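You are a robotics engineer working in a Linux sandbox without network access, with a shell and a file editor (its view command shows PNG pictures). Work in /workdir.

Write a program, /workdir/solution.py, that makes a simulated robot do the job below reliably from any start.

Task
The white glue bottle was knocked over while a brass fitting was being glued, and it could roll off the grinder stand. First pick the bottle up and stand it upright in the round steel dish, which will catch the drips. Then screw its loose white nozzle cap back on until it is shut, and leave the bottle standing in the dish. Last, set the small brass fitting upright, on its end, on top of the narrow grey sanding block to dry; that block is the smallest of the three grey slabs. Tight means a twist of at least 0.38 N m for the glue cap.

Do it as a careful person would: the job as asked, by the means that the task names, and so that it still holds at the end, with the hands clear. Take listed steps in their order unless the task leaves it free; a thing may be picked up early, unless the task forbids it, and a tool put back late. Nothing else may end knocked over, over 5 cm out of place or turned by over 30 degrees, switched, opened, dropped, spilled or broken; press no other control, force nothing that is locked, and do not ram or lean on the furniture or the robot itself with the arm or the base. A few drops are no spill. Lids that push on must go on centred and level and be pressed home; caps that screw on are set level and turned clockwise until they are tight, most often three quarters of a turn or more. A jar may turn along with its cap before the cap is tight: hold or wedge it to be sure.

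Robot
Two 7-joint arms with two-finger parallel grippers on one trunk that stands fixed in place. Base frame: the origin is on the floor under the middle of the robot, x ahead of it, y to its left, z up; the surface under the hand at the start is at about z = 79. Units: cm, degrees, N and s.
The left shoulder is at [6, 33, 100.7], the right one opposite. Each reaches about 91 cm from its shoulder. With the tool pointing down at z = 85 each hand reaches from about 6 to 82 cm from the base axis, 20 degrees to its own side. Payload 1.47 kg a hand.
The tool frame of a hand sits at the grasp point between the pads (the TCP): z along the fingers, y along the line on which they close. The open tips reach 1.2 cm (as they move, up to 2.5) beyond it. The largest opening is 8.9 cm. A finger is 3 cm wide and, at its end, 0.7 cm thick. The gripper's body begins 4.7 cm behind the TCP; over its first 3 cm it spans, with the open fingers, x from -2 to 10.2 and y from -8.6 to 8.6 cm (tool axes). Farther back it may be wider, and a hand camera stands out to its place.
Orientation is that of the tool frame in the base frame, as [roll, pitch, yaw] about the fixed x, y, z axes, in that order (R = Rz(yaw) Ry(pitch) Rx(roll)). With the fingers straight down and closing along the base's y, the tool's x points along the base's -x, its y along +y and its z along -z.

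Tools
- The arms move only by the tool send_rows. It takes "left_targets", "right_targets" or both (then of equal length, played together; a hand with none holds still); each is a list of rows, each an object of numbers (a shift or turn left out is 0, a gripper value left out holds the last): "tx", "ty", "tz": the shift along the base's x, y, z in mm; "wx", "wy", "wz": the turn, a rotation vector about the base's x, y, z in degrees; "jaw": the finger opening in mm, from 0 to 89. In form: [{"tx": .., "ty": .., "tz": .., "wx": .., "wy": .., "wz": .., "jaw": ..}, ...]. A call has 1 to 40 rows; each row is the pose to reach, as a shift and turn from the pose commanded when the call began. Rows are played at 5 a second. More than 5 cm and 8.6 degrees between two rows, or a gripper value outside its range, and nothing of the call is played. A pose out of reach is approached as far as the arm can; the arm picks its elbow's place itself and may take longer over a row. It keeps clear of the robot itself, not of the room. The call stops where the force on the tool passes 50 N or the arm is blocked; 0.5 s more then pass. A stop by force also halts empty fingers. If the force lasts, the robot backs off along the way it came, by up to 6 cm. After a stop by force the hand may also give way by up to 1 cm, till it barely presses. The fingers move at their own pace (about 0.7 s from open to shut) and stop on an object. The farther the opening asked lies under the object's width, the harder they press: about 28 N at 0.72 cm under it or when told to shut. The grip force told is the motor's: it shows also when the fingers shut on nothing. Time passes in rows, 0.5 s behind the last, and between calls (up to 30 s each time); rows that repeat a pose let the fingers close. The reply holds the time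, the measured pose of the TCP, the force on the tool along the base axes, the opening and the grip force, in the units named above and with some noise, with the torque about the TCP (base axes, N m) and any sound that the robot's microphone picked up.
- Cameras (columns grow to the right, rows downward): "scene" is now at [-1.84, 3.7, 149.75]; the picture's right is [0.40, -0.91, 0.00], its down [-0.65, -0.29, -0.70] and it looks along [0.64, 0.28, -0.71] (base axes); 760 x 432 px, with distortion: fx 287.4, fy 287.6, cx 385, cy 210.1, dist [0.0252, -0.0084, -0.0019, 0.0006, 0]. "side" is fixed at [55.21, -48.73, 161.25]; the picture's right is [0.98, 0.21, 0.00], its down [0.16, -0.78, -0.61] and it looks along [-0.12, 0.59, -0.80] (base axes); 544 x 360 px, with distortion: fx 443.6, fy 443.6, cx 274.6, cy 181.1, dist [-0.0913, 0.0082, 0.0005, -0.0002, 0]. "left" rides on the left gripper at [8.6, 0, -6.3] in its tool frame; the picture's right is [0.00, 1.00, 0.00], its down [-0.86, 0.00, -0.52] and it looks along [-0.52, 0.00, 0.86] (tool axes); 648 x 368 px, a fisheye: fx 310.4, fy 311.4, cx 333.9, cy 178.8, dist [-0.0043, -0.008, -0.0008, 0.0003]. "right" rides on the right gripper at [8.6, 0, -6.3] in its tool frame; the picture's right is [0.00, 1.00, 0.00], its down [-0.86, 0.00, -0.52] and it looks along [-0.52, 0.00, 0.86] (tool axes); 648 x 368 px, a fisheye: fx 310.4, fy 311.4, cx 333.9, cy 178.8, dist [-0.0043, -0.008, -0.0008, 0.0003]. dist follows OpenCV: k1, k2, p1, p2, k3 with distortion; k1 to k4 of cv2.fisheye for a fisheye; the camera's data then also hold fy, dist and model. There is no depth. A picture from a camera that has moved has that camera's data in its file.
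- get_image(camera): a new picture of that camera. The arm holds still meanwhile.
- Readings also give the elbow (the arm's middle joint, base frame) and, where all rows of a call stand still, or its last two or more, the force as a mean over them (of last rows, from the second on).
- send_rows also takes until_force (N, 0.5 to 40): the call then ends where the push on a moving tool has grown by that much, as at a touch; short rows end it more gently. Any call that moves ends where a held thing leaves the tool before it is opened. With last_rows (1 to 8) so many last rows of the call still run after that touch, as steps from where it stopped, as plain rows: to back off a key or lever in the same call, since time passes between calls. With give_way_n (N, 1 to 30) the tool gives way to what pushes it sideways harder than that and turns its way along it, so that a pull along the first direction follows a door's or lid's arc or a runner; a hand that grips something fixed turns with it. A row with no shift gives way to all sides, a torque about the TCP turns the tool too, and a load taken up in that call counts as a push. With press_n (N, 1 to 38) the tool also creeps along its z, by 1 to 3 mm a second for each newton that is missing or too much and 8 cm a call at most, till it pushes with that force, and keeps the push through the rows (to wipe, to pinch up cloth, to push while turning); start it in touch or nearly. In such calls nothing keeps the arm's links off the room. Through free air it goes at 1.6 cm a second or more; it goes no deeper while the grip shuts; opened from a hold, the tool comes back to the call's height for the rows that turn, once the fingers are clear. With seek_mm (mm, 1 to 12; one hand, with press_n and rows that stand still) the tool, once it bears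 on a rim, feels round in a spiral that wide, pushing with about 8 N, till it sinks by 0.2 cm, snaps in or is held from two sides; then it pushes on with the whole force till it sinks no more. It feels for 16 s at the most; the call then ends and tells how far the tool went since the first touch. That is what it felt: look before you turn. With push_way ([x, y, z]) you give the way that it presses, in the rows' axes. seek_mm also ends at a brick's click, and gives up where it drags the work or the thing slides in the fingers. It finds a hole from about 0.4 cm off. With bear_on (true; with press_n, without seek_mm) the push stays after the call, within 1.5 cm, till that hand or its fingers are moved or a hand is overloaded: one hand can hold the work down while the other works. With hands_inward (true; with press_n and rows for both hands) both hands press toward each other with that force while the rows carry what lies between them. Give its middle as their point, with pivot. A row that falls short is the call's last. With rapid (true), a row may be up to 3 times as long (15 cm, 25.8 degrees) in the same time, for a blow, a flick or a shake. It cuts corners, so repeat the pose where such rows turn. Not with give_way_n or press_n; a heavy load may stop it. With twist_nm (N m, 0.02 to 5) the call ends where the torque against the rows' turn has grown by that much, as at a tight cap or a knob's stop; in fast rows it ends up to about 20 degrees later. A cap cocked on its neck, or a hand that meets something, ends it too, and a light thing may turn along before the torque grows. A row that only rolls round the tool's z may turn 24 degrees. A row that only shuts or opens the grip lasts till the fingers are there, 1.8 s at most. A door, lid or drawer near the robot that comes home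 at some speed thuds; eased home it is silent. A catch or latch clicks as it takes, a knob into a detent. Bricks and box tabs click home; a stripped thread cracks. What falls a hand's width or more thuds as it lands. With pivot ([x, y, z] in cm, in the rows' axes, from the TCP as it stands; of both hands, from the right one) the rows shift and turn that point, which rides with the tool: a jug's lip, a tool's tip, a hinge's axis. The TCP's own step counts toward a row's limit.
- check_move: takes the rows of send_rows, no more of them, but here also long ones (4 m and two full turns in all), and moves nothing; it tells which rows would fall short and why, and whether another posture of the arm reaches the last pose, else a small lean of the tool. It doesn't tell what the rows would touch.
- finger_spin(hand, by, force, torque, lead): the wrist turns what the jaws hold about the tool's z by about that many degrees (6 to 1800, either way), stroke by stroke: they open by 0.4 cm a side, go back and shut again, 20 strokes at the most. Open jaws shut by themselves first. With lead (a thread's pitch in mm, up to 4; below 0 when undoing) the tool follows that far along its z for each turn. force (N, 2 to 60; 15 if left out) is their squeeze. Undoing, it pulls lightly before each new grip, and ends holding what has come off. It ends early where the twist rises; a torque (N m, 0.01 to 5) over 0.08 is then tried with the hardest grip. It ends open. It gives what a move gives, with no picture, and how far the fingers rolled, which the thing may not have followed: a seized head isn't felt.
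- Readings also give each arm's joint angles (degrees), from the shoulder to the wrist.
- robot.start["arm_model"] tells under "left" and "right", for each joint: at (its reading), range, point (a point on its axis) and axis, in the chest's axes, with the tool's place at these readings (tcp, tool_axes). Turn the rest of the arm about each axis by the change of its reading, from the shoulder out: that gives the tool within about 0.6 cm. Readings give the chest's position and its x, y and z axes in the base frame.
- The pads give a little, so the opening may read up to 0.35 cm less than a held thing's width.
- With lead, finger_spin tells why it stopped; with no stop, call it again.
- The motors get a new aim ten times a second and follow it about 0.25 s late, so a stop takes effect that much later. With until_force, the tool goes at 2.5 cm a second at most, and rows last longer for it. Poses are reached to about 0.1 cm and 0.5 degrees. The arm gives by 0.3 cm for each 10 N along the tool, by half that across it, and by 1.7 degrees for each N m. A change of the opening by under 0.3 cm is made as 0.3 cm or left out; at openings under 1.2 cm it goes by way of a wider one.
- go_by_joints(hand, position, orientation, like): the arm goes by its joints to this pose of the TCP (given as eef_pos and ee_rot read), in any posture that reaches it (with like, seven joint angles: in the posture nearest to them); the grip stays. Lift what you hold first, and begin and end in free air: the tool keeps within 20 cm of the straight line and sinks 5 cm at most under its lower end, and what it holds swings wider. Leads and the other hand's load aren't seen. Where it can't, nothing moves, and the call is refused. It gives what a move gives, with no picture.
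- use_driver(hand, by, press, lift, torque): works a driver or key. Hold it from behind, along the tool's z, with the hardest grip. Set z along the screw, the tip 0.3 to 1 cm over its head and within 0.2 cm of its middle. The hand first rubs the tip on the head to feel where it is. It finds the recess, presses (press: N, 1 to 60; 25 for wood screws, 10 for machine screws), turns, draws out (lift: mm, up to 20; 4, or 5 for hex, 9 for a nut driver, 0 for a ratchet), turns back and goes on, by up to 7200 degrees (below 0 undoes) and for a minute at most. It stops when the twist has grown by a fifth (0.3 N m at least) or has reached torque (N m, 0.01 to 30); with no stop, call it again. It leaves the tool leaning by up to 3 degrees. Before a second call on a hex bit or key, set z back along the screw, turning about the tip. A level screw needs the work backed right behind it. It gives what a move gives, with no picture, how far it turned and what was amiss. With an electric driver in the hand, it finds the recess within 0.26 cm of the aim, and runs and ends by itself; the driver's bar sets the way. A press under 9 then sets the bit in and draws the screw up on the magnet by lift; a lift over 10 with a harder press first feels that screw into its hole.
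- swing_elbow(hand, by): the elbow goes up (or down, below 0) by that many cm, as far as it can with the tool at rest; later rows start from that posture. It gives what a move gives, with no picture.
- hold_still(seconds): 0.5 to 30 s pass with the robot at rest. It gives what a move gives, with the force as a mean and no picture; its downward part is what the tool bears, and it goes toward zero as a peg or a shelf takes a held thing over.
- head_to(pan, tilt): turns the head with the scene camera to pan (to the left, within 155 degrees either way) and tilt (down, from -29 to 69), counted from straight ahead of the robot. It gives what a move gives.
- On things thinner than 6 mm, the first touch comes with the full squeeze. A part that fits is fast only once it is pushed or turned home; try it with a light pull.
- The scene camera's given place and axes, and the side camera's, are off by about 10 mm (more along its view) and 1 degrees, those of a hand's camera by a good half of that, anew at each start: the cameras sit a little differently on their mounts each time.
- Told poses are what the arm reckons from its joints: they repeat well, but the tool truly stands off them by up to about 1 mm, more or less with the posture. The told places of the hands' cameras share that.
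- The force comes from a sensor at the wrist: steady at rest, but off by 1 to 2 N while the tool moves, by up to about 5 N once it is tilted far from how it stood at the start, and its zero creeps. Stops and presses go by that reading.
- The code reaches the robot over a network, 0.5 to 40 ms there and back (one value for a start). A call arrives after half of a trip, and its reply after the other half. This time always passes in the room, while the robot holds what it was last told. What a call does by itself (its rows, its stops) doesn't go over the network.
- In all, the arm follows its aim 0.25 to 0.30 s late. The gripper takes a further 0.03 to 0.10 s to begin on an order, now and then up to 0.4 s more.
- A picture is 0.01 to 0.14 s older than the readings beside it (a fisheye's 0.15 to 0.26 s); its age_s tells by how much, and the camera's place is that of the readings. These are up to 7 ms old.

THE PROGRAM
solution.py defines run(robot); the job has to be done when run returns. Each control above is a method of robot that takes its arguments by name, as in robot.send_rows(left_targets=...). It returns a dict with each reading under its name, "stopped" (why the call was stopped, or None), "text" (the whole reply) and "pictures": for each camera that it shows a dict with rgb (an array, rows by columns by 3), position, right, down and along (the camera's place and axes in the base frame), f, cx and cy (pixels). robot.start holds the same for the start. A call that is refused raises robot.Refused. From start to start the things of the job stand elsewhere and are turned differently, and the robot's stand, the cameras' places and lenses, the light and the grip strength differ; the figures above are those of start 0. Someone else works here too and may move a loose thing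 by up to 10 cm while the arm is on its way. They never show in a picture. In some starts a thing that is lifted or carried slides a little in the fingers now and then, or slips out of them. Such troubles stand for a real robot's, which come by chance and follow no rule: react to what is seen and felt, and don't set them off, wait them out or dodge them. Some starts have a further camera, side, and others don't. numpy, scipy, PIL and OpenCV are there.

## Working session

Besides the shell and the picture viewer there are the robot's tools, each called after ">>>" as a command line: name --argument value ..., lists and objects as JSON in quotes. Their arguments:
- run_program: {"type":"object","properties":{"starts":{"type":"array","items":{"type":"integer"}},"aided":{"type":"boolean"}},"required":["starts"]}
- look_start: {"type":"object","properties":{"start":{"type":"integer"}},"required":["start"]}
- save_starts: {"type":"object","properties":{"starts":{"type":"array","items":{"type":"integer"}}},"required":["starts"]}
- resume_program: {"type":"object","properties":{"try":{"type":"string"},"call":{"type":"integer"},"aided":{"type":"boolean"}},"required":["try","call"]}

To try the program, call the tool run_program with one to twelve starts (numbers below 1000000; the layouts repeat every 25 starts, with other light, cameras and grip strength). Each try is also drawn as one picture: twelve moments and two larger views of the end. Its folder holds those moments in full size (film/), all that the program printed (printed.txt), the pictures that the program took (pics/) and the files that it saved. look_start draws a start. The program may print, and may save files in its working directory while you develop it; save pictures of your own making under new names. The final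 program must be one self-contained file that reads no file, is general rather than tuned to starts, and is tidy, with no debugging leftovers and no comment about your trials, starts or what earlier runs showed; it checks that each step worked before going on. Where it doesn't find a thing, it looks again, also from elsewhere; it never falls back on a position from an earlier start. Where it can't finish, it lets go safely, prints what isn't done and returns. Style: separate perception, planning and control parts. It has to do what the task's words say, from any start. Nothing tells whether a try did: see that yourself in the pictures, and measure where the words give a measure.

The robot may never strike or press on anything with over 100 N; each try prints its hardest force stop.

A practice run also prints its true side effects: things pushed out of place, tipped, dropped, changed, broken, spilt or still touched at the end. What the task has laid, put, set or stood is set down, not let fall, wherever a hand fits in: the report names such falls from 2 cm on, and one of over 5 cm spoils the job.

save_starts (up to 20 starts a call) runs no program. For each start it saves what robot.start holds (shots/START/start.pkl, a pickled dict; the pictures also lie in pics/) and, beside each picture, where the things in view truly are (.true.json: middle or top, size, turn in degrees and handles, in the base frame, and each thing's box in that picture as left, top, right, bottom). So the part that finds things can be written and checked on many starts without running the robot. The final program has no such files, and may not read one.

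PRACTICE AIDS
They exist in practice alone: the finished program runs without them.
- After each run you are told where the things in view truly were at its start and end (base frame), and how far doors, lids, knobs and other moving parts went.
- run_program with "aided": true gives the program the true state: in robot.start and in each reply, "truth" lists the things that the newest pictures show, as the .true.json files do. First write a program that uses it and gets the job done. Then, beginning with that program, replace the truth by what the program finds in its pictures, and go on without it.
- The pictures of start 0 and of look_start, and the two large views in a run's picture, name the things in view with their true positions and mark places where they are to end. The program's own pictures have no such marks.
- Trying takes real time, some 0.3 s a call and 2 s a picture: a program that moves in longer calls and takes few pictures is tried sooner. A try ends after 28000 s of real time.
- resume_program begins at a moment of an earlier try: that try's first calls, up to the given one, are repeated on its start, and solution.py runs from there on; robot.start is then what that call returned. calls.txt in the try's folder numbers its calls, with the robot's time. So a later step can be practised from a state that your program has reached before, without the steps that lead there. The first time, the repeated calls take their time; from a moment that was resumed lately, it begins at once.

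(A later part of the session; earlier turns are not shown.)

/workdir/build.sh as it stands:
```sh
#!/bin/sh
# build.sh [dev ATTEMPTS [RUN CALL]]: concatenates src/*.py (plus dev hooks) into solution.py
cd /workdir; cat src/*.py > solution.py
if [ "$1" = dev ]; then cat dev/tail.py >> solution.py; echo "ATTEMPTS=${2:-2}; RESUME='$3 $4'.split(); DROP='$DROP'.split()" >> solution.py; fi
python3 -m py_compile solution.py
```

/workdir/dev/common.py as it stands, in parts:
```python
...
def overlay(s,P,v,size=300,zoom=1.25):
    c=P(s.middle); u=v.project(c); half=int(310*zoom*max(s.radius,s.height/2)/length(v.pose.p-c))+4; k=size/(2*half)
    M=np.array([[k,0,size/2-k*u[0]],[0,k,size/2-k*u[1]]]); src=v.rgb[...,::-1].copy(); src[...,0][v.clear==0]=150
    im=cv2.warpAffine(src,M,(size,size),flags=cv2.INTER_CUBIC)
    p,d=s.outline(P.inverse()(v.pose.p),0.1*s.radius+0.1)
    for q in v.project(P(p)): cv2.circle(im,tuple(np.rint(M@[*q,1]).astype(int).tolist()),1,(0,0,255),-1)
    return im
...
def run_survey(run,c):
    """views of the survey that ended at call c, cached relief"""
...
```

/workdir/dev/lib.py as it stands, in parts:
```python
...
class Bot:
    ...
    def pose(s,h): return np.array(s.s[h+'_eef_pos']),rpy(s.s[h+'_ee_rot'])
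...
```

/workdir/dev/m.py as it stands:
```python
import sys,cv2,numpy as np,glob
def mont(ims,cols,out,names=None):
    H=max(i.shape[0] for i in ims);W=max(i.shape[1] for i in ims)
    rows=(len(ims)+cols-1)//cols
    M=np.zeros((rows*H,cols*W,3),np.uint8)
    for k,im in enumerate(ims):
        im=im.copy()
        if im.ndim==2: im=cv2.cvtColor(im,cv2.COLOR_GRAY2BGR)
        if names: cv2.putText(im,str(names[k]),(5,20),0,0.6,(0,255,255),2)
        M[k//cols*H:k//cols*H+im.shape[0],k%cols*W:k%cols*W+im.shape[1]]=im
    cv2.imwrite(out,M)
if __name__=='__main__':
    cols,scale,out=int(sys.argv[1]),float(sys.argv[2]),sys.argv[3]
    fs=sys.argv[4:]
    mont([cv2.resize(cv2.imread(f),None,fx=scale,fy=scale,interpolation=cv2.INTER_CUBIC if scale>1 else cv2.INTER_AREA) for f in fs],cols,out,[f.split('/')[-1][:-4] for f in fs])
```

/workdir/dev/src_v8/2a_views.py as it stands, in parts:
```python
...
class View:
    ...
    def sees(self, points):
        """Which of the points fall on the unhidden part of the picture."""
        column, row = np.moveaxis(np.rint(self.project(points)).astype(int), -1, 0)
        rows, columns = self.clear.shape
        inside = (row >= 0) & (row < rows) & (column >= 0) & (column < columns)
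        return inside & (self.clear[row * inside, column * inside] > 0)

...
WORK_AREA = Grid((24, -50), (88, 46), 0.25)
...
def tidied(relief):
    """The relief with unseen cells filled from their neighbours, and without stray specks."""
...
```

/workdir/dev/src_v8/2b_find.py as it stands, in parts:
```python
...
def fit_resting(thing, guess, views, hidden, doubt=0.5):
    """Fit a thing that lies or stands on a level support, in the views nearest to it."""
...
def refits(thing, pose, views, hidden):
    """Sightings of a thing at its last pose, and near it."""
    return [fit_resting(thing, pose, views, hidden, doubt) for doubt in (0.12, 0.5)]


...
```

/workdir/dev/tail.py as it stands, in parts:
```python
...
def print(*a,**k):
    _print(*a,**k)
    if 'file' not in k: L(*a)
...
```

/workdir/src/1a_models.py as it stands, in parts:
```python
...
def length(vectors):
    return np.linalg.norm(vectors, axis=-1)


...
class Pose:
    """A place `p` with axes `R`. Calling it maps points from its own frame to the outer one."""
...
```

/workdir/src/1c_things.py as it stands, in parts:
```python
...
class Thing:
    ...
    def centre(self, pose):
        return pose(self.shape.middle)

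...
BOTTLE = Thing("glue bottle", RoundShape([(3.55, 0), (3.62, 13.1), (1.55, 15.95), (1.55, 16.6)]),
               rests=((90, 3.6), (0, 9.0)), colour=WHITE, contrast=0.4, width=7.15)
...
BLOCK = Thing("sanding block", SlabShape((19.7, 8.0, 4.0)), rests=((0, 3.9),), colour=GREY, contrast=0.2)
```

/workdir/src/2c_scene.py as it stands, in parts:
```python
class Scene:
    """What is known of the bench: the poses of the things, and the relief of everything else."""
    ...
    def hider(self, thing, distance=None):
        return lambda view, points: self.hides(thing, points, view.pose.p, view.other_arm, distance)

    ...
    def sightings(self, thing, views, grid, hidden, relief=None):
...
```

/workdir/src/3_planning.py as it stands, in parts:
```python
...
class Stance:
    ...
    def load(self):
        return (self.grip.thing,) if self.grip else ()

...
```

```bash
cd /workdir && cat src/5_job.py
```

```text
# ======================================================================================
# The job: steps that each check their result, and what to do when one fails
# ======================================================================================

class Job:
    ATTEMPTS = 9
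    TIGHT, TIGHT_ENOUGH = 0.50, 0.41   # N m: the twist aimed at, and the least that is accepted

    def __init__(self, robot):
        self.rig = Rig(robot)
        self.scene = Scene(self.rig.released)
        self.planner = Planner({hand: Arm(robot.start, hand) for hand in SIDE}, self.scene)
        self.mounts = {}
        self.taken_at = dict.fromkeys(SIDE)   # for a hand that carries something: its stance where it took it
        self.cap_is_tight = False
        self.dish_home = None   # where the dish belongs, while it is slid aside

    # ---- getting about ----

    def note_held_things(self):
        for hand, grip in self.rig.grips.items():
            if grip:
                self.scene.poses[grip.thing] = self.rig.tool(hand) @ grip.pose

    def other_arm(self, hand):
        """The arm that `hand` has to keep clear of."""
        self.note_held_things()
        return self.planner.spheres(self.rig.stance(OTHER[hand]))

    def travel(self, goal):
        """Bring an arm into the planned stance if there is a clear way; tells whether there was."""
        hand, other_arm = goal.hand, self.other_arm(goal.hand)
        low_ways = LOW_WAYS if self.rig.stance(hand).load() in ((CAP,), (FITTING,)) else ()
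        for margin, climb in (*low_ways, *itertools.product(MARGINS, [np.inf])):
            now = self.rig.stance(hand)
            there = replace(now, tool=goal.tool, joints=goal.joints)
            start, end = (self.planner.in_the_open(stance, other_arm, margin) for stance in (now, there))
            corners = self.planner.way(start, end.joints, other_arm, margin, climb)
            if corners is None:
                continue
            hops = [self.planner.at_joints(now, joints)
                    for a, b in zip(corners, corners[1:]) for joints in between(a, b, 25.0)]
            if start is not now:
                self.rig.slide_to(hand, start.tool, step=1.5)
            if all(map(self.rig.take_posture, hops[:-1] + [end])):
                if end is not there:
                    self.rig.slide_to(hand, goal.tool, step=1.5)
                return True
        return False

    def travel_to_any(self, goals):
        for goal in itertools.islice(filter(None, goals), 4):
            if self.travel(goal):
                return goal
        raise NoWay("there is no clear way for the hand")

    def parks(self, hand):
        now = self.rig.stance(hand)
        return np.abs(now.joints - REST_JOINTS).max() < 10 or self.travel(self.planner.at_joints(now, REST_JOINTS))

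    def make_room(self, hand):
        """Park the other hand unless it holds something; this one may have to get out of its way first."""
        other = OTHER[hand]
        if not (self.rig.grips[other] or self.parks(other) or self.parks(hand) and self.parks(other)):
            raise NoWay(f"there is no clear way back for the {other} hand")

    # ---- looking ----

    def look(self, hand):
        picture = self.rig.picture(hand)
        mount = self.mounts.get(hand, np.zeros(6))
        return View(hand, picture, self.rig.tool(hand), self.rig.opening(hand), mount, self.other_arm(hand))

    def survey(self, shift):
        """Look over the bench with both hands, and find the things and the obstacles."""
        views = []
        for hand in SIDE:
            self.make_room(hand)
            self.rig.set_opening(hand, 0)
            tools = survey_poses(hand, shift)
            stances = [Stance(hand, tool, 0, None, self.planner.posture(hand, tool)) for tool in tools]
            own = [self.look(hand) for stance in stances if stance.joints is not None and self.travel(stance)]
            if len(own) < 4:
                raise NoWay(f"the {hand} hand can't get over the bench")
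            if hand not in self.mounts:
                self.mounts[hand] = calibrate(own)
            views += own
        self.scene.survey(views)

    def need(self, *things):
        for thing in things:
            if thing not in self.scene.poses:
                raise Setback(f"the {thing.name} was not found")

    def seek(self, thing, hand, along_with=()):
        """Look for the thing from several sides with this hand's camera; gives the view that showed it."""
        used = []
        for _ in range(3):
            lookouts = self.planner.lookouts(self.rig.stance(hand), (thing, *along_with), self.other_arm(hand), used)
            used.append(self.travel_to_any(lookouts))
            view = self.look(hand)
            if self.scene.find_again(thing, view):
                return view
        raise Setback(f"the {thing.name} is not seen near its last place")

    def check_place_of(self, thing, hand):
        if not self.scene.find_again(thing, self.look(hand)):
            self.seek(thing, hand)

    def measure_grip(self, hand, views):
        """See how the held thing sits in the fingers; it may have slid."""
        grip, tool = self.rig.grips[hand], self.rig.tool(hand)
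        pose = best_of(fit_held(grip.thing, tool, grip.pose, views, self.scene.hider(grip.thing)), least=0.4)
        if pose:
            self.rig.grips[hand] = Grip(grip.thing, pose)

    # ---- taking and setting down ----

    def hover_before(self, grasps, tried):
        """Bring an open hand before the first of the planned grasps to which there is a way; gives that one.
        Grasps that are like those `tried` in vain come last."""
        def times_tried(stance):
            return sum(old.hand == stance.hand and turn_between(old.tool, stance.tool) < 20 for old in tried)

        for _ in grasps[:4]:
            grasp = min(grasps, key=times_tried)
            self.make_room(grasp.hand)
            self.rig.set_opening(grasp.hand, grasp.opening)
            hover = self.planner.onward(grasp, drawn_back(grasp.tool))
            if hover and self.travel(hover):
                return grasp
            tried.append(grasp)
        raise NoGrip("there is no clear way to a grip")

    def take(self, thing, plan):
        """Grip the thing in a stance from `plan`. It is looked at from close by,
        and again between the open fingers, since someone may move it. A poor view from close by
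        will do once the thing has been seen well from elsewhere. Gives the hand."""
        tried, seen_from_elsewhere = [], False
        for _ in range(5):
            planned_for, grasp = self.scene.poses[thing], self.hover_before(plan(), tried)
            hand, view = grasp.hand, self.look(grasp.hand)
            seen = self.scene.find_again(thing, view) or seen_from_elsewhere and self.scene.is_still_there(thing, view)
            if not seen:
                self.seek(thing, hand)
                seen_from_elsewhere = True
            elif thing.is_near(planned_for, self.scene.poses[thing]):
                tool = moved_along(grasp.tool, thing, planned_for, self.scene.poses[thing])
                self.rig.slide_to(hand, drawn_back(tool))
                blocked = self.rig.follow(hand, straight(drawn_back(tool), tool, step=0.5), until_force=8)
                if not blocked and self.rig.is_at(hand, tool) and self.scene.is_still_there(thing, self.look(hand)):
                    self.rig.grip(hand, thing, self.scene.poses[thing])
                    return hand
                tried.append(grasp)
                self.rig.slide_to(hand, drawn_back(tool), step=1.0)
                self.check_place_of(thing, hand)
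        raise Setback(f"the {thing.name} could not be gripped")

    def pick_up(self, thing, plan):
        hand = self.take(thing, plan)
        self.taken_at[hand] = self.rig.stance(hand)
        self.rig.slide_to(hand, lifted(self.rig.tool(hand), thing), step=0.6)
        return hand

    def let_go(self, hand):
        """Open the fingers and draw the hand out."""
        self.taken_at[hand] = None
        self.note_held_things()
        self.rig.set_opening(hand, min(FULL_OPENING, self.rig.opening(hand) + 1.2))
        self.rig.follow(hand, straight(self.rig.tool(hand), drawn_back(self.rig.tool(hand)), step=1.0))

    def lower_onto(self, hand, goal):
        """Bring the held thing straight down to the goal until its support bears it."""
        self.rig.slide_to(hand, Pose([*goal.p[:2], self.rig.tool(hand).p[2]], goal.R))
        self.rig.slide_to(hand, goal.shifted(2 * Z), step=0.5, until_force=6)
        if not self.rig.lower_to_touch(hand, 4.0, force=3.5):
            raise Setback(f"the {self.rig.grips[hand].thing.name} met nothing to stand on")

    def set_down(self, hand, support, places, rise, inspect):
        """Set the held thing on the support. `places` lists the places on it; `inspect` takes a last
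        look at support and grip while the thing hangs `rise` over its place."""
        thing = self.rig.grips[hand].thing
        for _ in range(4):
            self.make_room(hand)
            placings = self.planner.placings(hand, self.rig.grips[hand], places(self.scene), support)
            above = (self.planner.onward(stance, stance.tool.shifted(rise * Z)) for _, stance in placings)
            planned = self.travel_to_any(above).tool.shifted(-rise * Z)
            place, origin = planned @ self.rig.grips[hand].pose, places(self.scene)[0][0].p
            inspect()
            grip = self.rig.grips[hand]
            place = set_at(planned @ grip.pose, place.p + places(self.scene)[0][0].p - origin, place.axis)
            goal = grip.tool_for(place)
            stayed = length(self.rig.tool(hand).p - planned.p - rise * Z) < 1
            if stayed and length(goal.p - planned.p) < 1.2 and turn_between(planned, goal) < 6:
                self.lower_onto(hand, goal)
                self.let_go(hand)
                self.scene.poses[thing] = place
                return
        raise Setback(f"the {thing.name} could not be lined up with its place")

    # ---- getting at a small part that lies awkwardly ----

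    def pick_up_part(self, thing, plan):
        """Pick up the cap or the fitting; it is rearranged first if `plan` has no grip for it as it lies."""
        for _ in range(4):
            with suppress(NoGrip):
                return self.pick_up(thing, plan)
            self.rearrange(thing)
        raise Setback(f"the {thing.name} does not come to lie as it should")

    def rearrange(self, thing):
        """Stand the part on a roomy spot of the table or, if it is hemmed in, bring it there as it lies.
        A cap that is set down on the edge of its skirt settles upright."""
        upright = places_on(thing, table_spots(self.scene, thing), (0, 24) if thing is CAP else (0,))
        with suppress(NoGrip):
            return self.move_on_table(thing, upright, grasp_choices)
        for slack in SLACKS:
            with suppress(NoGrip):
                return self.move_on_table(thing, self.planner.handy_places(thing), rough_grasp_choices, slack)
            if not slack and self.dish_home is None:
                self.slide_dish_from(thing)
        raise Setback(f"there is no room to grip the {thing.name}")

    def move_on_table(self, thing, places, choices, slack=0.0):
        planner = Planner(self.planner.arms, self.scene, slack)
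        hand = self.pick_up(thing, lambda: planner.carries(thing, places, choices=choices))
        self.set_down(hand, None, lambda _: places, 4.0, lambda: self.measure_grip(hand, [self.look(hand)]))
        self.seek(thing, hand)

    def slide_dish_from(self, thing):
        """Slide the dish aside if that helps. The step that is under way then has to be planned anew."""
        shift = self.planner.dish_shift(thing)
        if shift is not None:
            self.dish_home = self.scene.poses[DISH].p
            self.slide_dish(self.dish_home + shift)
            raise Setback(f"the dish was in the way of the {thing.name}, and has been slid aside")

    def slide_dish_back(self):
        self.slide_dish(self.dish_home)
        self.dish_home = None

    def slide_dish(self, spot):
        """Draw the dish along the table by the bottle, which is barely lifted and stays in it."""
        shift = (spot - self.scene.poses[DISH].p) * (X + Y)
        after = self.scene.poses_after_slide(shift)
        hand = self.take(BOTTLE, lambda: self.planner.slides(shift))
        start = self.rig.tool(hand)
        goal = start.shifted((spot - self.scene.poses[BOTTLE].p) * (X + Y))
        self.rig.slide_to(hand, start.shifted(0.5 * Z), step=0.2)
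        self.rig.slide_to(hand, goal.shifted(0.5 * Z + DISH_PLAY * unit(shift)), step=0.3, until_force=6)
        self.lower_onto(hand, goal)
        self.scene.poses = after
        self.let_go(hand)
        self.check_bottle_in_dish(hand)
        if length(self.scene.poses[DISH].p - spot) > 2.5:
            raise Setback("the dish did not go along with the bottle")

    # ---- first: the bottle into the dish ----

    def stand_bottle(self):
        self.need(BOTTLE, DISH)
        hand = self.pick_up(BOTTLE, lambda: self.planner.carries(BOTTLE, dish_places(self.scene), DISH))

        def inspect():
            self.rig.set_opening(OTHER[hand], FULL_OPENING)
            views = []
            with suppress(NoWay):
                views.append(self.seek(DISH, OTHER[hand], along_with=(BOTTLE,)))
            self.measure_grip(hand, views + [self.look(hand)])

        self.set_down(hand, DISH, dish_places, 5.0, inspect)
        self.check_bottle_in_dish(hand)

    def check_bottle_in_dish(self, hand):
        self.make_room(hand)
        self.seek(BOTTLE, hand, along_with=(DISH,))
        self.check_place_of(DISH, hand)
        if not self.scene.bottle_stands_in_dish():
            raise Setback("the glue bottle does not stand in the dish")

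    # ---- second: the cap onto the bottle ----

    def aim_cap(self, hand, first):
        """Look at the held cap and the neck with the same camera; gives the tool pose that joins them."""
        self.rig.slide_to(hand, first.shifted(LOOK_GAP * Z))
        view = self.look(hand)
        self.measure_grip(hand, [view])
        bottle = best_of([fit_outline(BOTTLE.shape, set_at(self.scene.poses[BOTTLE], self.scene.poses[BOTTLE].p),
                                      [view], (0.3, 0.3, 0.05, 0.3, 0.3, 0), self.scene.hider(BOTTLE))], least=0.3)
        neck = (bottle or self.scene.poses[BOTTLE])(BOTTLE.shape.height * Z)
        grip = self.rig.grips[hand]
        return grip.tool_for(set_at(first @ grip.pose, neck))

    def held_cap(self, hand):
        return self.rig.tool(hand) @ self.rig.grips[hand].pose

    def thread_holds(self, hand, free_force):
        """Pull lightly at the cap, step by step. If it holds, the hand goes back; else the cap has come up with it."""
        for pull in range(1, 6):
            self.rig.slide_to(hand, self.rig.tool(hand).shifted(0.4 * Z), step=0.1)
            if self.rig.lift_force(hand) < free_force - 2.0:
                self.rig.slide_to(hand, self.rig.tool(hand).shifted((0.15 - 0.4 * pull) * Z), step=0.15)
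                return True
        return False

    def start_thread(self, hand, first):
        """Set the cap on the neck and give it a first turn; if the thread doesn't take, try a little aside."""
        offsets = [0.27 * heading(yaw) for yaw in (0, 180, 120, 300, 60, 240)]
        taken = self.taken_at[hand]
        for offset in [np.zeros(3), *offsets, *(1.8 * offset for offset in offsets)]:
            goal = self.aim_cap(hand, first).shifted(offset)
            self.rig.slide_to(hand, goal.shifted(1.3 * Z), step=1.0)
            free_force = self.rig.lift_force(hand)
            self.taken_at[hand] = None   # a cap that may hang in the thread must not be carried off
            if self.rig.lower_to_touch(hand, 2.2, force=5):
                self.rig.turn(hand, self.held_cap(hand).p, STROKE, step=8, press_n=5, twist_nm=0.25)
            if self.thread_holds(hand, free_force):
                return
            self.taken_at[hand] = taken
        raise Setback("the cap's thread did not take")

    def grip_cap_anew(self, hand, first):
        """Open, turn the wrist back and grip again, centred on the cap. Gives the torque reading at no load."""
        cap = set_at(self.held_cap(hand), [*self.held_cap(hand).p[:2], self.scene.neck().p[2] + 0.15])
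        self.rig.set_opening(hand, opening_for(CAP, 1.0))
        self.rig.slide_to(hand, grasp_pose(CAP, cap, CAP_GRIP_HEIGHT, bearing(-first.R[:, 0]), 0))
        no_load = self.rig.twist(hand)
        self.rig.grip(hand, CAP, cap)
        return no_load

    def screw_home(self, hand, first):
        """Run the cap down until it binds, then tighten it in small steps while reading the twist."""
        for _ in range(12):
            self.grip_cap_anew(hand, first)
            if self.rig.turn(hand, self.held_cap(hand).p, STROKE, step=6, twist_nm=0.18):
                break
        else:
            raise Setback("the cap turns without getting tight")
        no_load, greatest = self.grip_cap_anew(hand, first), 0.0
        for _ in range(int(STROKE / 2.5)):
            self.rig.turn(hand, self.held_cap(hand).p, 2.5, step=2.5)
            twist = self.rig.twist(hand) - no_load
            greatest = max(greatest, twist)
            if twist > self.TIGHT or greatest > max(self.TIGHT_ENOUGH, twist) + 0.05:   # or the fingers slip
                break
        print(f"cap tightened to {greatest:.2f} N m")
        if greatest < self.TIGHT_ENOUGH:
            raise Setback("the cap is not tight")

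    def close_bottle(self):
        self.need(CAP)
        turning, holding = self.planner.screwing()
        turner, holder, planned_for = turning.hand, holding.hand, self.scene.poses[BOTTLE]

        def as_planned(stance):
            if length(self.scene.poses[BOTTLE].p - planned_for.p) > 1.5:
                raise Setback("the glue bottle has moved")
            return [replace(stance, tool=moved_along(stance.tool, BOTTLE, planned_for, self.scene.poses[BOTTLE]))]

        threaded = False
        if self.scene.cap_is_on_neck():
            self.take(BOTTLE, lambda: as_planned(holding))
            self.take(CAP, lambda: as_planned(turning))
            threaded = self.thread_holds(turner, self.rig.lift_force(turner))
        else:
            self.pick_up_part(CAP, lambda: self.planner.cap_grasps(turning))
            self.travel_to_any([self.planner.onward(turning, turning.tool.shifted(LOOK_GAP * Z))])
            self.take(BOTTLE, lambda: as_planned(holding))
        if not threaded:
            self.start_thread(turner, turning.tool)
        self.screw_home(turner, turning.tool)
        self.let_go(turner)
        self.let_go(holder)
        for thing in (BOTTLE, CAP):
            self.check_place_of(thing, turner)
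        self.cap_is_tight = self.scene.bottle_stands_in_dish() and self.scene.cap_is_on_neck()
        if not self.cap_is_tight:
            raise Setback("the shut bottle is not seen standing in the dish")

    # ---- last: the fitting onto the block ----

    def stand_fitting(self):
        self.need(FITTING, BLOCK)
        hand = self.pick_up_part(FITTING, lambda: self.planner.carries(FITTING, block_places(self.scene)))

        def inspect():
            view = self.look(hand)
            self.measure_grip(hand, [view])
            if not self.scene.find_again(BLOCK, view):
                self.seek(BLOCK, hand)

        self.set_down(hand, BLOCK, block_places, 4.0, inspect)
        self.check_place_of(FITTING, hand)
        if not self.scene.fitting_stands_on_block():
            raise Setback("the brass fitting does not stand on the block")

    # ---- the whole ----

    def left_to_do(self):
        steps = ((self.scene.bottle_stands_in_dish(), "stand the glue bottle in the dish", self.stand_bottle),
                 (self.cap_is_tight, "screw the cap on", self.close_bottle),
                 (self.scene.fitting_stands_on_block(), "stand the brass fitting on the block", self.stand_fitting),
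                 (self.dish_home is None, "slide the dish back", self.slide_dish_back))
        return [(name, step) for done, name, step in steps if not done]

    def put_down(self, hand):
        """Set the held thing back where it was taken, or failing that on whatever is under it."""
        taken = self.taken_at[hand]
        with suppress(Setback):
            if taken:
                self.travel_to_any([self.planner.onward(taken, taken.tool.shifted(4 * Z))])
                return self.lower_onto(hand, taken.tool)
        if self.rig.grips[hand]:
            self.rig.lower_to_touch(hand, self.rig.tool(hand).p[2] - TABLE_Z, force=4)

    def withdraw(self):
        """Let go of everything safely and park both hands; one that carries something goes last."""
        for hand in sorted(SIDE, key=lambda each: (bool(self.taken_at[each]), self.rig.stance(each).load() != (CAP,))):
            try:
                if self.rig.grips[hand]:
                    self.put_down(hand)
                stance = self.rig.stance(hand)
                if stance.grip or self.planner.hand_clearance(stance, [stance.tool])[0] < 1.5:
                    self.let_go(hand)
                self.taken_at[hand] = None
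                self.parks(hand)
            except Setback as setback:
                print(f"while drawing back: {setback}")
        with suppress(Setback):
            for hand in SIDE:
                self.parks(hand)

    def run(self):
        for attempt in range(self.ATTEMPTS):
            try:
                if not attempt:
                    self.clear_the_bench()
                self.survey(shift=np.array([-1.5, 3.0 * (-1) ** attempt, 0]) * min(attempt, 1))
                while self.left_to_do():
                    name, step = self.left_to_do()[0]
                    step()
                    print(f"done: {name}")
            except (Setback, ValueError, cv2.error) as setback:   # the last two: pictures that show too little
                print(f"setback: {setback}")
            self.withdraw()
            if not self.left_to_do():
                return
        print("not done: " + "; ".join(name for name, _ in self.left_to_do()))

    def clear_the_bench(self):
        """Before anything is known, draw both hands up and toward the trunk."""
        for hand in SIDE:
            tool = self.rig.tool(hand)
            self.rig.slide_to(hand, Pose([min(tool.p[0], 33), tool.p[1], max(tool.p[2], 108)], tool.R))


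def run(robot):
    Job(robot).run()
```

```bash
cd /workdir && cat dev/common.py dev/tail.py; cat runs/046_start617342/log.txt | cut -c1-220 | tail -70; ls runs/046_start617342
```

```text
import sys,glob,pickle,time,os,json
sys.path.insert(0,'/workdir/dev')
from m import mont
exec(''.join(open(f).read() for f in sorted(glob.glob('/workdir/src/*.py'))))
np.set_printoptions(precision=2,suppress=True,linewidth=200)
def rpy(a): return Rotation.from_euler('xyz',a,degrees=True).as_matrix()
def survey(run,cal=True):
    S=pickle.load(open(f'/workdir/runs/{run}/survey.pkl','rb')); V=[]; T={}
    for h,pic,st in S:
        V.append(View(h,pic,Pose(st[h+'_eef_pos'],rpy(st[h+'_ee_rot'])),st[h+'_width'],np.zeros(6),np.array([[0,0,0,1.]])))
        T.update({t['name']:t for t in st['truth']})
    f=f'/workdir/runs/{run}/cal.pkl'
    if not os.path.exists(f):
        t=time.time(); M={h:calibrate([v for v in V if v.hand==h]) for h in SIDE}; t1=time.time()
        H=measure_relief(V); print(run,M,t1-t,time.time()-t1); pickle.dump((M,H),open(f,'wb'))
    M,H=pickle.load(open(f,'rb'))
    for v in V: v.remount(M[v.hand])
    return V,H,T
def hm(H,k=3):
    im=cv2.applyColorMap(np.clip((np.nan_to_num(H)-78)*7,0,255).astype(np.uint8),cv2.COLORMAP_TURBO); im[np.isnan(H)]=0
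    return cv2.resize(im[::-1,::-1],None,fx=k,fy=k,interpolation=0)
RUNS=['011_start19','011_start8','011_start2','011_start21']
N={BOTTLE:'wood glue bottle',CAP:'glue cap',FITTING:'brass fitting',DISH:'steel parts dish',BLOCK:'grey sanding block'}
def overlay(s,P,v,size=300,zoom=1.25):
    c=P(s.middle); u=v.project(c); half=int(310*zoom*max(s.radius,s.height/2)/length(v.pose.p-c))+4; k=size/(2*half)
    M=np.array([[k,0,size/2-k*u[0]],[0,k,size/2-k*u[1]]]); src=v.rgb[...,::-1].copy(); src[...,0][v.clear==0]=150
    im=cv2.warpAffine(src,M,(size,size),flags=cv2.INTER_CUBIC)
    p,d=s.outline(P.inverse()(v.pose.p),0.1*s.radius+0.1)
    for q in v.project(P(p)): cv2.circle(im,tuple(np.rint(M@[*q,1]).astype(int).tolist()),1,(0,0,255),-1)
    return im
def desc(st):
    sw=swing(-Z,st.tool.axis); c=np.r_[0,0,0,sw[:2],bearing((rotation(-sw)@st.tool.R@TOOL_DOWN)[:,0])]; return f"{st.hand[0]} p{st.tool.p.round(1)} yaw{c[5]:.0f} lean{np.hypot(c[3],c[4])*-np.sign(st.tool.R[2,0]):.0f} q{st.joints.round().astype(int)}"
def planner(r):
    st=pickle.load(open(f'runs/{r}/survey.pkl','rb'))[0][2]; arms={h:Arm(st,h) for h in SIDE}
    P,H=pickle.load(open(f'runs/{r}/scene.pkl','rb')); S=Scene({}); S.set_relief(H+0.3); S.poses={t:Pose(*P[t.name]) for t in N}
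    return Planner(arms,S),S
def load_view(f,mounts=None):
    h,pic,st,mount,oa,poses=pickle.load(open(f,'rb'))
    if mounts is not None: mount=mounts[h]
    v=View(h,pic,Pose(st[h+'_eef_pos'],rpy(st[h+'_ee_rot'])),st[h+'_width'],np.zeros(6) if mount is None else mount,oa)
    v.st=st; v.poses={t:Pose(*poses[t.name]) for t in N if t.name in poses}; v.truth={t['name']:t for t in st.get('truth') or []}
    return v
def run_survey(run,c):
    """views of the survey that ended at call c, cached relief"""
    d=f'/workdir/runs/{run}/'; M,P,H=pickle.load(open(d+f'scene{c:03d}.pkl','rb'))
    prev=max([0]+[int(f[-7:-4]) for f in glob.glob(d+'scene???.pkl') if int(f[-7:-4])<c])
    fs=[f for f in sorted(glob.glob(d+'v???.pkl')) if prev<int(f[-7:-4])<=c]
    V=[load_view(f,M) for f in fs]; V=[v for v in V if v.st[v.hand+'_width']<1]
    f=d+f'relief{c:03d}.pkl'
    if not os.path.exists(f): pickle.dump(measure_relief(V),open(f,'wb'))
    T={}
    for v in V: T.update(v.truth)
    return V,pickle.load(open(f,'rb')),T
class _Robot:
    class Refused(Exception): pass
def job_at(run,c):
    st=pickle.load(open(f'/workdir/runs/{run}/state{c:03d}.pkl','rb')); r=_Robot(); r.start=st['readings']; j=Job(r); j.mounts=st['mounts']; j.scene.table=st.get('table',j.scene.table)
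    j.scene.set_relief(st['relief']+0.3); j.scene.poses={t:Pose(*st['poses'][t.name]) for t in N if t.name in st['poses']}
    return j
def worst(pl,A,ignore=()):
    d=pl.scene.distance(A[...,:3],ignore)-A[...,3]; i=np.unravel_index(d.argmin(),d.shape); return f"{d.min():.1f} index{[int(k) for k in i]} at{A[i]}"
def draw(pl,stances,k=7):
    """top view of relief, things and arms"""
    S=pl.scene; im=cv2.resize(hm(S.relief+0.3,1),None,fx=k/2,fy=k/2,interpolation=0); im=np.pad(im,((0,25*k),(0,0),(0,0)))
    px=lambda p:(int((BENCH.xy[-1,-1][1]-p[1])*k),int((BENCH.xy[-1,-1][0]-p[0])*k))
    for t,p in S.poses.items():
        for q in p(t.shape.surface): cv2.circle(im,px(q),1,(255,255,255),-1)
    for st in stances:
        for s in sorted(pl.spheres(st).tolist(),key=lambda s:s[2]):
            c=cv2.applyColorMap(np.uint8([[np.clip((s[2]-s[3]-78)*7,0,255)]]),cv2.COLORMAP_TURBO)[0,0].tolist(); cv2.circle(im,px(s),int(s[3]*k),c,1)
    return im[15*k:,10*k:-10*k]
def png_view(f,opening,mount=np.zeros(6)):
    j=json.load(open(f[:-4]+'.json')); j['rgb']=cv2.imread(f)[...,::-1]
    cam=Pose(j['position'],Rotation.from_matrix(np.array([j[k] for k in('right','down','along')]).T).as_matrix())
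    c=Pose([8.6,0,-6.3],Rotation.from_matrix(np.array([[0,1,0],[-.86,0,-.52],[-.52,0,.86]]).T).as_matrix())
    return View(f[:-4].split('_')[-1],j,cam@c.inverse(),opening,mount,np.array([[0,0,0,1.]]))
def png_scene(run,first,earlier=None):
    """planner for the survey made of 20 pictures from index `first` of a clean run (cached)"""
    fs=[f for f in sorted(glob.glob(f'/workdir/runs/{run}/pics/*.png')) if '/000' not in f]; c=f'/workdir/dev/cache_{run}_{first}.pkl'
    if not os.path.exists(c):
        V=[png_view(f,0) for f in fs[:20]]; M={h:calibrate([v for v in V if v.hand==h]) for h in SIDE}
        V=[png_view(f,0,M[f[:-4].split('_')[-1]]) for f in fs[first:first+20]]; S=Scene({}); S.poses=dict(earlier or {}); S.survey(V)
        pickle.dump((M,S.relief,S.table,{t.name:(p.p,p.R) for t,p in S.poses.items()}),open(c,'wb'))
    M,H,T,P=pickle.load(open(c,'rb')); S=Scene({}); S.set_relief(H+0.3); S.table=T; S.poses={t:Pose(*P[t.name]) for t in N if t.name in P}
    st=pickle.load(open('/workdir/shots/2/start.pkl','rb'))
    return Planner({h:Arm(st,h) for h in SIDE},S)


# ---- dev hooks ----
import pickle as _pk, time as _tm, traceback as _tb
np.set_printoptions(precision=2, suppress=True, linewidth=200)
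_N={BOTTLE:'wood glue bottle',CAP:'glue cap',FITTING:'brass fitting',DISH:'steel parts dish',BLOCK:'grey sanding block'}
_J=[None]; _log=open('log.txt','w'); _n=[0]
def L(*a): print(f"{_J[0].rig.readings['t']:.0f}s c{_n[0]}",*a,file=_log,flush=True)
def _truth(th):
    for t in _J[0].rig.readings.get('truth') or []:
        if t['name']==_N[th]: return t
def _err(th,pose):
    t=_truth(th)
    if not t: return f"at {th.centre(pose)} tilt {pose.tilt:.0f}"
    return f"err {th.centre(pose)-t['centre']} tilt {pose.tilt:.1f}/{t['tilt']} true {t['centre']}"
def _wrap(cls,name,after):
    f=getattr(cls,name)
    def g(*a,**k):
        t=_tm.time(); r=f(*a,**k); after(r,_tm.time()-t,*a,**k); return r
    setattr(cls,name,g)
def _call(r,dt,rig,control,**k):
    _n[0]+=1
    if r: L('stop',r[:13],r[r.find(':')+2:][:28],[ (h,rig.readings[h+'_eef_pos'],rig.readings[h+'_ft_force']) for h in SIDE if h+'_targets' in k])
_wrap(Rig,'call',_call)
_merits=[]
_bo=best_of
def best_of(s,least=0.5):
    s=list(s); _merits[:]=sorted([round(float(x.merit),2) for x in s])[::-1][:3]; return _bo(s,least)
def _c(t):
    sw=swing(-Z,t.axis); return f"{t.p.round(1)} yaw{bearing((rotation(-sw)@t.R@TOOL_DOWN)[:,0]):.0f} lean{length(sw)*-np.sign(t.R[2,0]):.0f}"
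def _look(v,dt,job,hand):
    r=job.rig.readings; v.truth=r.get('truth'); st={k:x for k,x in r.items() if k not in('pictures','text')}
    _pk.dump((hand,r['pictures'][hand],st,job.mounts.get(hand),v.other_arm,{t.name:(p.p,p.R) for t,p in job.scene.poses.items()}),open(f'v{_n[0]:03d}.pkl','wb'))
_wrap(Job,'look',_look)
def _sv(r,dt,s,v):
    L(f'survey {dt:.0f}s',*[f"{t.name[-4:]} {t.centre(p).round(1)} {p.tilt:.0f}" for t,p in s.poses.items()])
    T={x['name']:x for w in v for x in getattr(w,'truth',None) or []}
    for t in _N:
        x=T.get(_N[t]); p=s.poses.get(t)
        if x and (not p or length(t.centre(p)-x['centre'])>0.6): L('MISSED',t.name,x['centre'],x['tilt'])
    _pk.dump(({k.name:(p.p,p.R) for k,p in s.poses.items()},s.relief),open('scene.pkl','wb'))
    _pk.dump((_J[0].mounts,{k.name:(p.p,p.R) for k,p in s.poses.items()},s.relief),open(f'scene{_n[0]:03d}.pkl','wb'))
_wrap(Scene,'survey',_sv)
_wrap(Scene,'find_again',lambda r,dt,s,th,v:L('find',th.name,v.hand,r,_merits,_err(th,s.poses[th])))
def _mg(r,dt,j,h,v):
    g=j.rig.grips[h]; L('grip',g.thing.name,_merits,g.pose.p,g.pose.axis,j.rig.opening(h),j.rig.readings[h+'_finger_force'],_err(g.thing,j.rig.tool(h)@g.pose))
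_wrap(Job,'measure_grip',_mg)
def _tr(r,dt,j,g):
    q=j.rig.stance(g.hand).joints
    if not r or np.abs(q-g.joints).max()>6 or j.scene.poses and np.abs(g.joints-REST_JOINTS).max()>1 and j.rig.opening(g.hand)>1:
        L(f'travel {g.hand} {_c(g.tool)} {dt:.0f}s',r,q.round().astype(int),'off',round(np.abs(q-g.joints).max()))
_wrap(Job,'travel',_tr)
_rc=Rig.call
def _call2(rig,control,**k):
    try: return _rc(rig,control,**k)
    except Setback as e: L(e); raise
Rig.call=_call2
_wrap(Scene,'is_still_there',lambda r,dt,s,th,v:L('still',th.name,r,_merits,_err(th,s.poses[th])))
def _state(j):
    _pk.dump(dict(mounts=j.mounts,poses={k.name:(p.p,p.R) for k,p in j.scene.poses.items()},relief=j.scene.relief,table=j.scene.table,tight=j.cap_is_tight,
                  readings={k:x for k,x in j.rig.readings.items() if k!='pictures'}),open(f'state{_n[0]:03d}.pkl','wb'))
def _step(name):
    f=getattr(Job,name)
    def g(j):
        _state(j); L('STEP',name)
        for th in dict(stand_bottle=(BOTTLE,DISH),close_bottle=(CAP,),stand_fitting=(FITTING,BLOCK))[name]: _fool(j,th)
        return f(j)
    setattr(Job,name,g)
for _x in ('stand_bottle','close_bottle','stand_fitting'): _step(_x)
def _aim(r,dt,j,h,first):
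    t=_truth(BOTTLE); L('aim',_merits,(r@j.rig.grips[h].pose).p,t and t['centre'])
_wrap(Job,'aim_cap',_aim)
_wrap(Job,'thread_holds',lambda r,dt,j,h,f:L('holds',r,f,j.rig.readings.get(h+'_mean force')))
_wrap(Job,'grip_cap_anew',lambda r,dt,j,h,f:L('regrip',j.rig.tool(h).p,j.rig.readings[h+'_ft_force'],j.rig.opening(h)))
_tw=[]
_wrap(Rig,'twist',lambda r,dt,rig,h:_tw.append(r))
_wrap(Job,'screw_home',lambda r,dt,*a:L('twists',np.array(_tw[-14:])))
_print=print
def print(*a,**k):
    _print(*a,**k)
    if 'file' not in k: L(*a)
import os as _os
def _want(kind,th):
    """DROP holds words like 3:drop:cap or 4:fool:dish (start number first)"""
    w=f"{_os.getcwd().split('start')[-1]}:{kind}:{th.name.split()[-1]}"
    if w in DROP: DROP.remove(w); return True
def _fool(j,th):
    if not _want('fool',th): return
    S=j.scene; d=np.random.default_rng(int(_os.getcwd().split('start')[-1])); P=S.poses[th]
    for k in range(500):
        Q=P.turned(d.uniform(-25,25)*Z,th.centre(P)).shifted(d.uniform(7-k/80,10)*heading(d.uniform(0,360)))
        if S.distance(Q(th.shape.surface)+[0,0,0.1],(th,)).min()>1.5*(th is not BLOCK)-9*(th is BLOCK) and th.centre(Q)[0]>39: break
    S.poses[th]=Q; L('FOOLED',th.name,th.centre(P),th.centre(Q))
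_pu=Job.pick_up
def _pick(j,th,plan):
    h=_pu(j,th,plan)
    if _want('drop',th):
        pass; t=j.rig.tool(h); d=np.random.default_rng(int(1000*abs(t.p[0])))
        up=t.shifted(-3*X if th is FITTING else (X+7*Y-Z)*(th is CAP)); j.rig.slide_to(h,up); st=j.rig.stance(h)
        for k in range(200):
            goal=up.turned((d.uniform(62,80)-k/6)*heading(d.uniform(0,360))*(th is not BOTTLE),up.p); tools=straight(up,goal); oa=j.other_arm(h)
            end,cl=j.planner.trace(st,tools,oa)
            if end and min(cl.min(),j.planner.hand_clearance(st,tools,(),oa).min())>2: break
        j.rig.follow(h,tools)
        for jaw in (th.width+1.5,th.width-1.15): j.rig.call('send_rows',**{h+'_targets':[{'jaw':10*jaw}]})
        L('DROPPED',th.name); j.rig.check_grips()
    return h
Job.pick_up=_pick
for _x in ('move_on_table',): _wrap(Job,_x,lambda r,dt,j,th,*a,_x=_x:L('AFTER',_x,th.name,_err(th,j.scene.poses[th])))
_wrap(Planner,'dish_shift',lambda r,dt,p,th:L(f'dish_shift {dt:.0f}s',r))
_sd=Job.slide_dish
def _slide(j,spot):
    L('slide to',spot)
    try: _sd(j,spot)
    finally: L('slid',_err(DISH,j.scene.poses[DISH]),_err(BOTTLE,j.scene.poses[BOTTLE]))
Job.slide_dish=_slide
_wrap(Planner,'carries',lambda r,dt,p,th,*a,**k:L(f'carries {dt:.0f}s',th.name,getattr(k.get('choices'),'__name__',''),p.slack,len(r),r and _c(r[0].tool)))
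def run(robot):
    t=_tm.time(); Job.ATTEMPTS=ATTEMPTS
    if RESUME:
        st=_pk.load(open(f'/workdir/runs/{RESUME[0]}/state{int(RESUME[1]):03d}.pkl','rb')); _n[0]=int(RESUME[1])
        class R:
            start={**st['readings'],**robot.start}
            start.update({k:st['readings'][k] for k in('arm_model',)})
            def __getattr__(s,k): return getattr(robot,k)
        j=_J[0]=Job(R()); j.mounts=st['mounts']; j.cap_is_tight=st['tight']; j.scene.table=st.get('table',j.scene.table)
        j.scene.set_relief(st['relief']+0.3); j.scene.poses={t:Pose(*st['poses'][t.name]) for t in _N if t.name in st['poses']}
        def once(shift): del j.survey
        j.survey=once; j.clear_the_bench=lambda:None
    else: _J[0]=Job(robot)
    try: _J[0].run()
    except Exception: L(_tb.format_exc()); raise
    L('end, real',round(_tm.time()-t))
336s c206 STEP stand_fitting
336s c206 carries 0s brass fitting  0.0 0 []
336s c206 carries 0s brass fitting grasp_choices 0.0 0 []
336s c206 carries 2s brass fitting rough_grasp_choices 0.0 0 []
336s c206 dish_shift 15s [-7.79  4.5   0.  ]
336s c206 slide to [42.27 -1.19 78.99]
372s c213 travel right [44.4 -0.1 95.5] yaw-45 lean55 7s True [ 39  20  27 106 -58  89 -49] off 1
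373s c215 find glue bottle right True [0.78, 0.69] err [-0.13  0.1   0.06] tilt 0.0/0 true [49.9, -5.7, 88.7]
379s c219 still glue bottle True [0.88, 0.88] err [-0.13  0.1   0.06] tilt 0.0/0 true [49.9, -5.7, 88.7]
396s c226 stop stopped in ro the force on the tool change [('right', [41.89, -0.92, 90.68], [0.7, 0.7, -4.1])]
404s c230 travel right [32.7  4.3 95.2] yaw-30 lean20 6s True [ 30   0  33 121 -23  62 -75] off 4
405s c232 find glue bottle right True [0.72, 0.47] err [-0.05 -0.07  0.41] tilt 0.5/0 true [43.4, -2.1, 88.7]
406s c234 find steel dish right False [0.45, 0.44, 0.18] err [-1.03  1.11 -0.01] tilt 0.0/0 true [43.3, -2.3, 81.1]
409s c235 travel right [32.5  4.5 99.8] yaw-30 lean-0 6s True [ 26  -4  28 115   2  68 -97] off 8
410s c237 find steel dish right False [0.46, 0.45] err [-1.03  1.11 -0.01] tilt 0.0/0 true [43.3, -2.3, 81.1]
413s c238 travel right [ 42.3   5.2 109.2] yaw-90 lean-20 5s True [ 19  -2  21 103  17  66 -55] off 12
414s c240 find steel dish right True [0.59, 0.32] err [-0.06  0.05 -0.01] tilt 0.0/0 true [43.3, -2.3, 81.1]
414s c240 slid err [-0.06  0.05 -0.01] tilt 0.0/0 true [43.3, -2.3, 81.1] err [-0.05 -0.07  0.41] tilt 0.5/0 true [43.4, -2.1, 88.7]
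414s c240 setback: the dish was in the way of the brass fitting, and has been slid aside
433s c258 travel left [ 42.5  -4.  115. ] yaw0 lean28 4s True [  37   -6   17  101  -22   69 -121] off 6
485s c312 survey 54s lock [72.8  1.6 83.6] 0  cap [43.3 -2.  99.2] 0 ting [58.7  3.  80.6] 0
485s c312 MISSED glue bottle [43.4, -2.1, 88.7] 0
485s c312 MISSED steel dish [43.3, -2.3, 81.1] 0
485s c312 STEP stand_bottle
485s c312 setback: the glue bottle was not found
564s c362 travel right [ 42.5   4.  115. ] yaw0 lean28 4s True [  36   -6   17  100  -22   69 -121] off 6
581s c380 survey 53s lock [72.8  1.6 83.6] 0  cap [43.4 -2.1 99.2] 0 ting [58.7  3.  80.6] 0
581s c380 MISSED glue bottle [43.4, -2.1, 88.7] 0
581s c380 MISSED steel dish [43.3, -2.3, 81.1] 0
581s c380 STEP stand_bottle
581s c380 setback: the glue bottle was not found
616s c383 not done: stand the glue bottle in the dish; stand the brass fitting on the block; slide the dish back
616s c383 end, real 714
calls.txt
film
film.png
log.txt
pics
printed.txt
scene.pkl
scene312.pkl
scene380.pkl
solution.py
state206.pkl
state312.pkl
state380.pkl
v215.pkl
v219.pkl
v232.pkl
v234.pkl
v237.pkl
v240.pkl
v248.pkl
v251.pkl
v254.pkl
v257.pkl
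v260.pkl
v263.pkl
v266.pkl
v269.pkl
v272.pkl
v276.pkl
v284.pkl
v287.pkl
v290.pkl
v293.pkl
v296.pkl
v299.pkl
v302.pkl
v305.pkl
v308.pkl
v312.pkl
v318.pkl
v321.pkl
v324.pkl
v327.pkl
v330.pkl
v333.pkl
v336.pkl
v339.pkl
v342.pkl
v346.pkl
v352.pkl
v355.pkl
v358.pkl
v361.pkl
v364.pkl
v367.pkl
v370.pkl
v373.pkl
v376.pkl
v380.pkl
```

```bash
cd /workdir && ./build.sh && cat > /tmp/s1.py <<'E'
exec(open('/workdir/dev/common.py').read())
V,H,T=run_survey('046_start617342',312)
print(len(V))
M,P,_=pickle.load(open('runs/046_start617342/scene312.pkl','rb'))
S=Scene({}); S.poses={BLOCK:Pose(*P[BLOCK.name])}; S.relief=tidied(H)
hid=S.hider(BOTTLE,S.distance_to_things)
for s in S.sightings(BOTTLE,V,WORK_AREA,hid,S.relief): print(round(s.merit,2),BOTTLE.centre(s.pose),round(s.pose.tilt))
true=Pose([43.4,-2.1,80.4])
for s in refits(BOTTLE,true,V,hid): print('refit',round(s.merit,2),BOTTLE.centre(s.pose))
vs=sorted((v for v in V if v.sees(true(BOTTLE.shape.surface)).any()),key=lambda v:length(v.pose.p-BOTTLE.centre(true)))
for v in vs: print(v.hand,v.pose.p,round(v.sees(true(BOTTLE.shape.surface)).mean(),2),round(fit_resting(BOTTLE,true,[v],hid,0.12).merit,2))
ims=[overlay(BOTTLE.shape,true,v,260) for v in vs[:8]]
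cv2.imwrite('dev/o.png',np.vstack([np.hstack(ims[:4]),np.hstack(ims[4:8])]))
E
python3 /tmp/s1.py
```

```text
20
0.22 [45.82 -1.02 82.62] 90
0.19 [45.82 -0.76 82.62] 90
0.33 [58.01 12.68 82.62] 90
0.33 [58.52 12.84 82.62] 90
0.36 [72.59 -1.92 82.63] 90
0.33 [71.57 -1.3  82.62] 90
0.21 [ 56.41 -19.16  82.62] 90
0.24 [ 57.28 -19.74  82.62] 90
0.34 [43.31 -2.11 87.3 ] 0
0.33 [ 54.02 -18.67  87.3 ] 0
0.31 [60.98  7.63 87.29] 0
0.25 [52.28 20.74 87.3 ] 0
0.23 [45.56 -0.57 84.03] 90
0.21 [46.05 -0.78 84.02] 90
0.32 [57.72 11.64 84.02] 90
0.34 [57.58 12.94 84.02] 90
0.17 [53.5  21.78 84.02] 90
0.22 [55.33 23.04 84.02] 90
0.23 [ 55.85 -19.37  84.02] 90
0.21 [ 55.36 -19.23  84.02] 90
0.49 [43.3  -2.15 88.72] 0
0.25 [51.86 20.19 88.71] 0
0.2 [62.47 27.48 88.71] 0
0.13 [70.46 27.84 88.7 ] 0
refit 0.4 [43.25 -2.06 88.7 ]
refit 0.4 [43.25 -2.05 88.72]
right [ 36.81  -4.75 117.16] 0.83 0.6
left [ 37.12  -1.47 117.47] 1.0 0.64
right [ 31.52  -2.28 116.35] 0.45 0.39
left [ 31.19  -4.04 116.57] 0.45 0.48
left [ 31.24   2.99 117.58] 0.42 0.41
right [ 31.43  -9.28 117.33] 0.42 0.45
right [ 43.06  -8.01 120.06] 1.0 0.77
left [ 43.01   2.37 120.36] 1.0 0.68
left [ 31.24   8.96 117.57] 0.42 0.47
right [ 31.52 -15.25 117.35] 0.43 0.47
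right [ 26.95  -5.35 118.16] 0.79 0.8
left [ 26.92  -0.99 118.44] 0.7 0.93
left [ 31.4   14.93 117.6 ] 0.36 0.51
left [ 26.91   7.06 119.45] 1.0 0.66
right [ 26.95 -13.32 119.17] 1.0 0.66
right [ 31.58 -21.29 117.34] 0.38 0.23
left [ 26.    13.44 119.48] 1.0 0.75
right [ 25.97 -19.88 119.16] 1.0 0.66
left [ 25.41  20.02 119.42] 1.0 0.74
right [ 25.41 -26.43 119.07] 1.0 0.75
```

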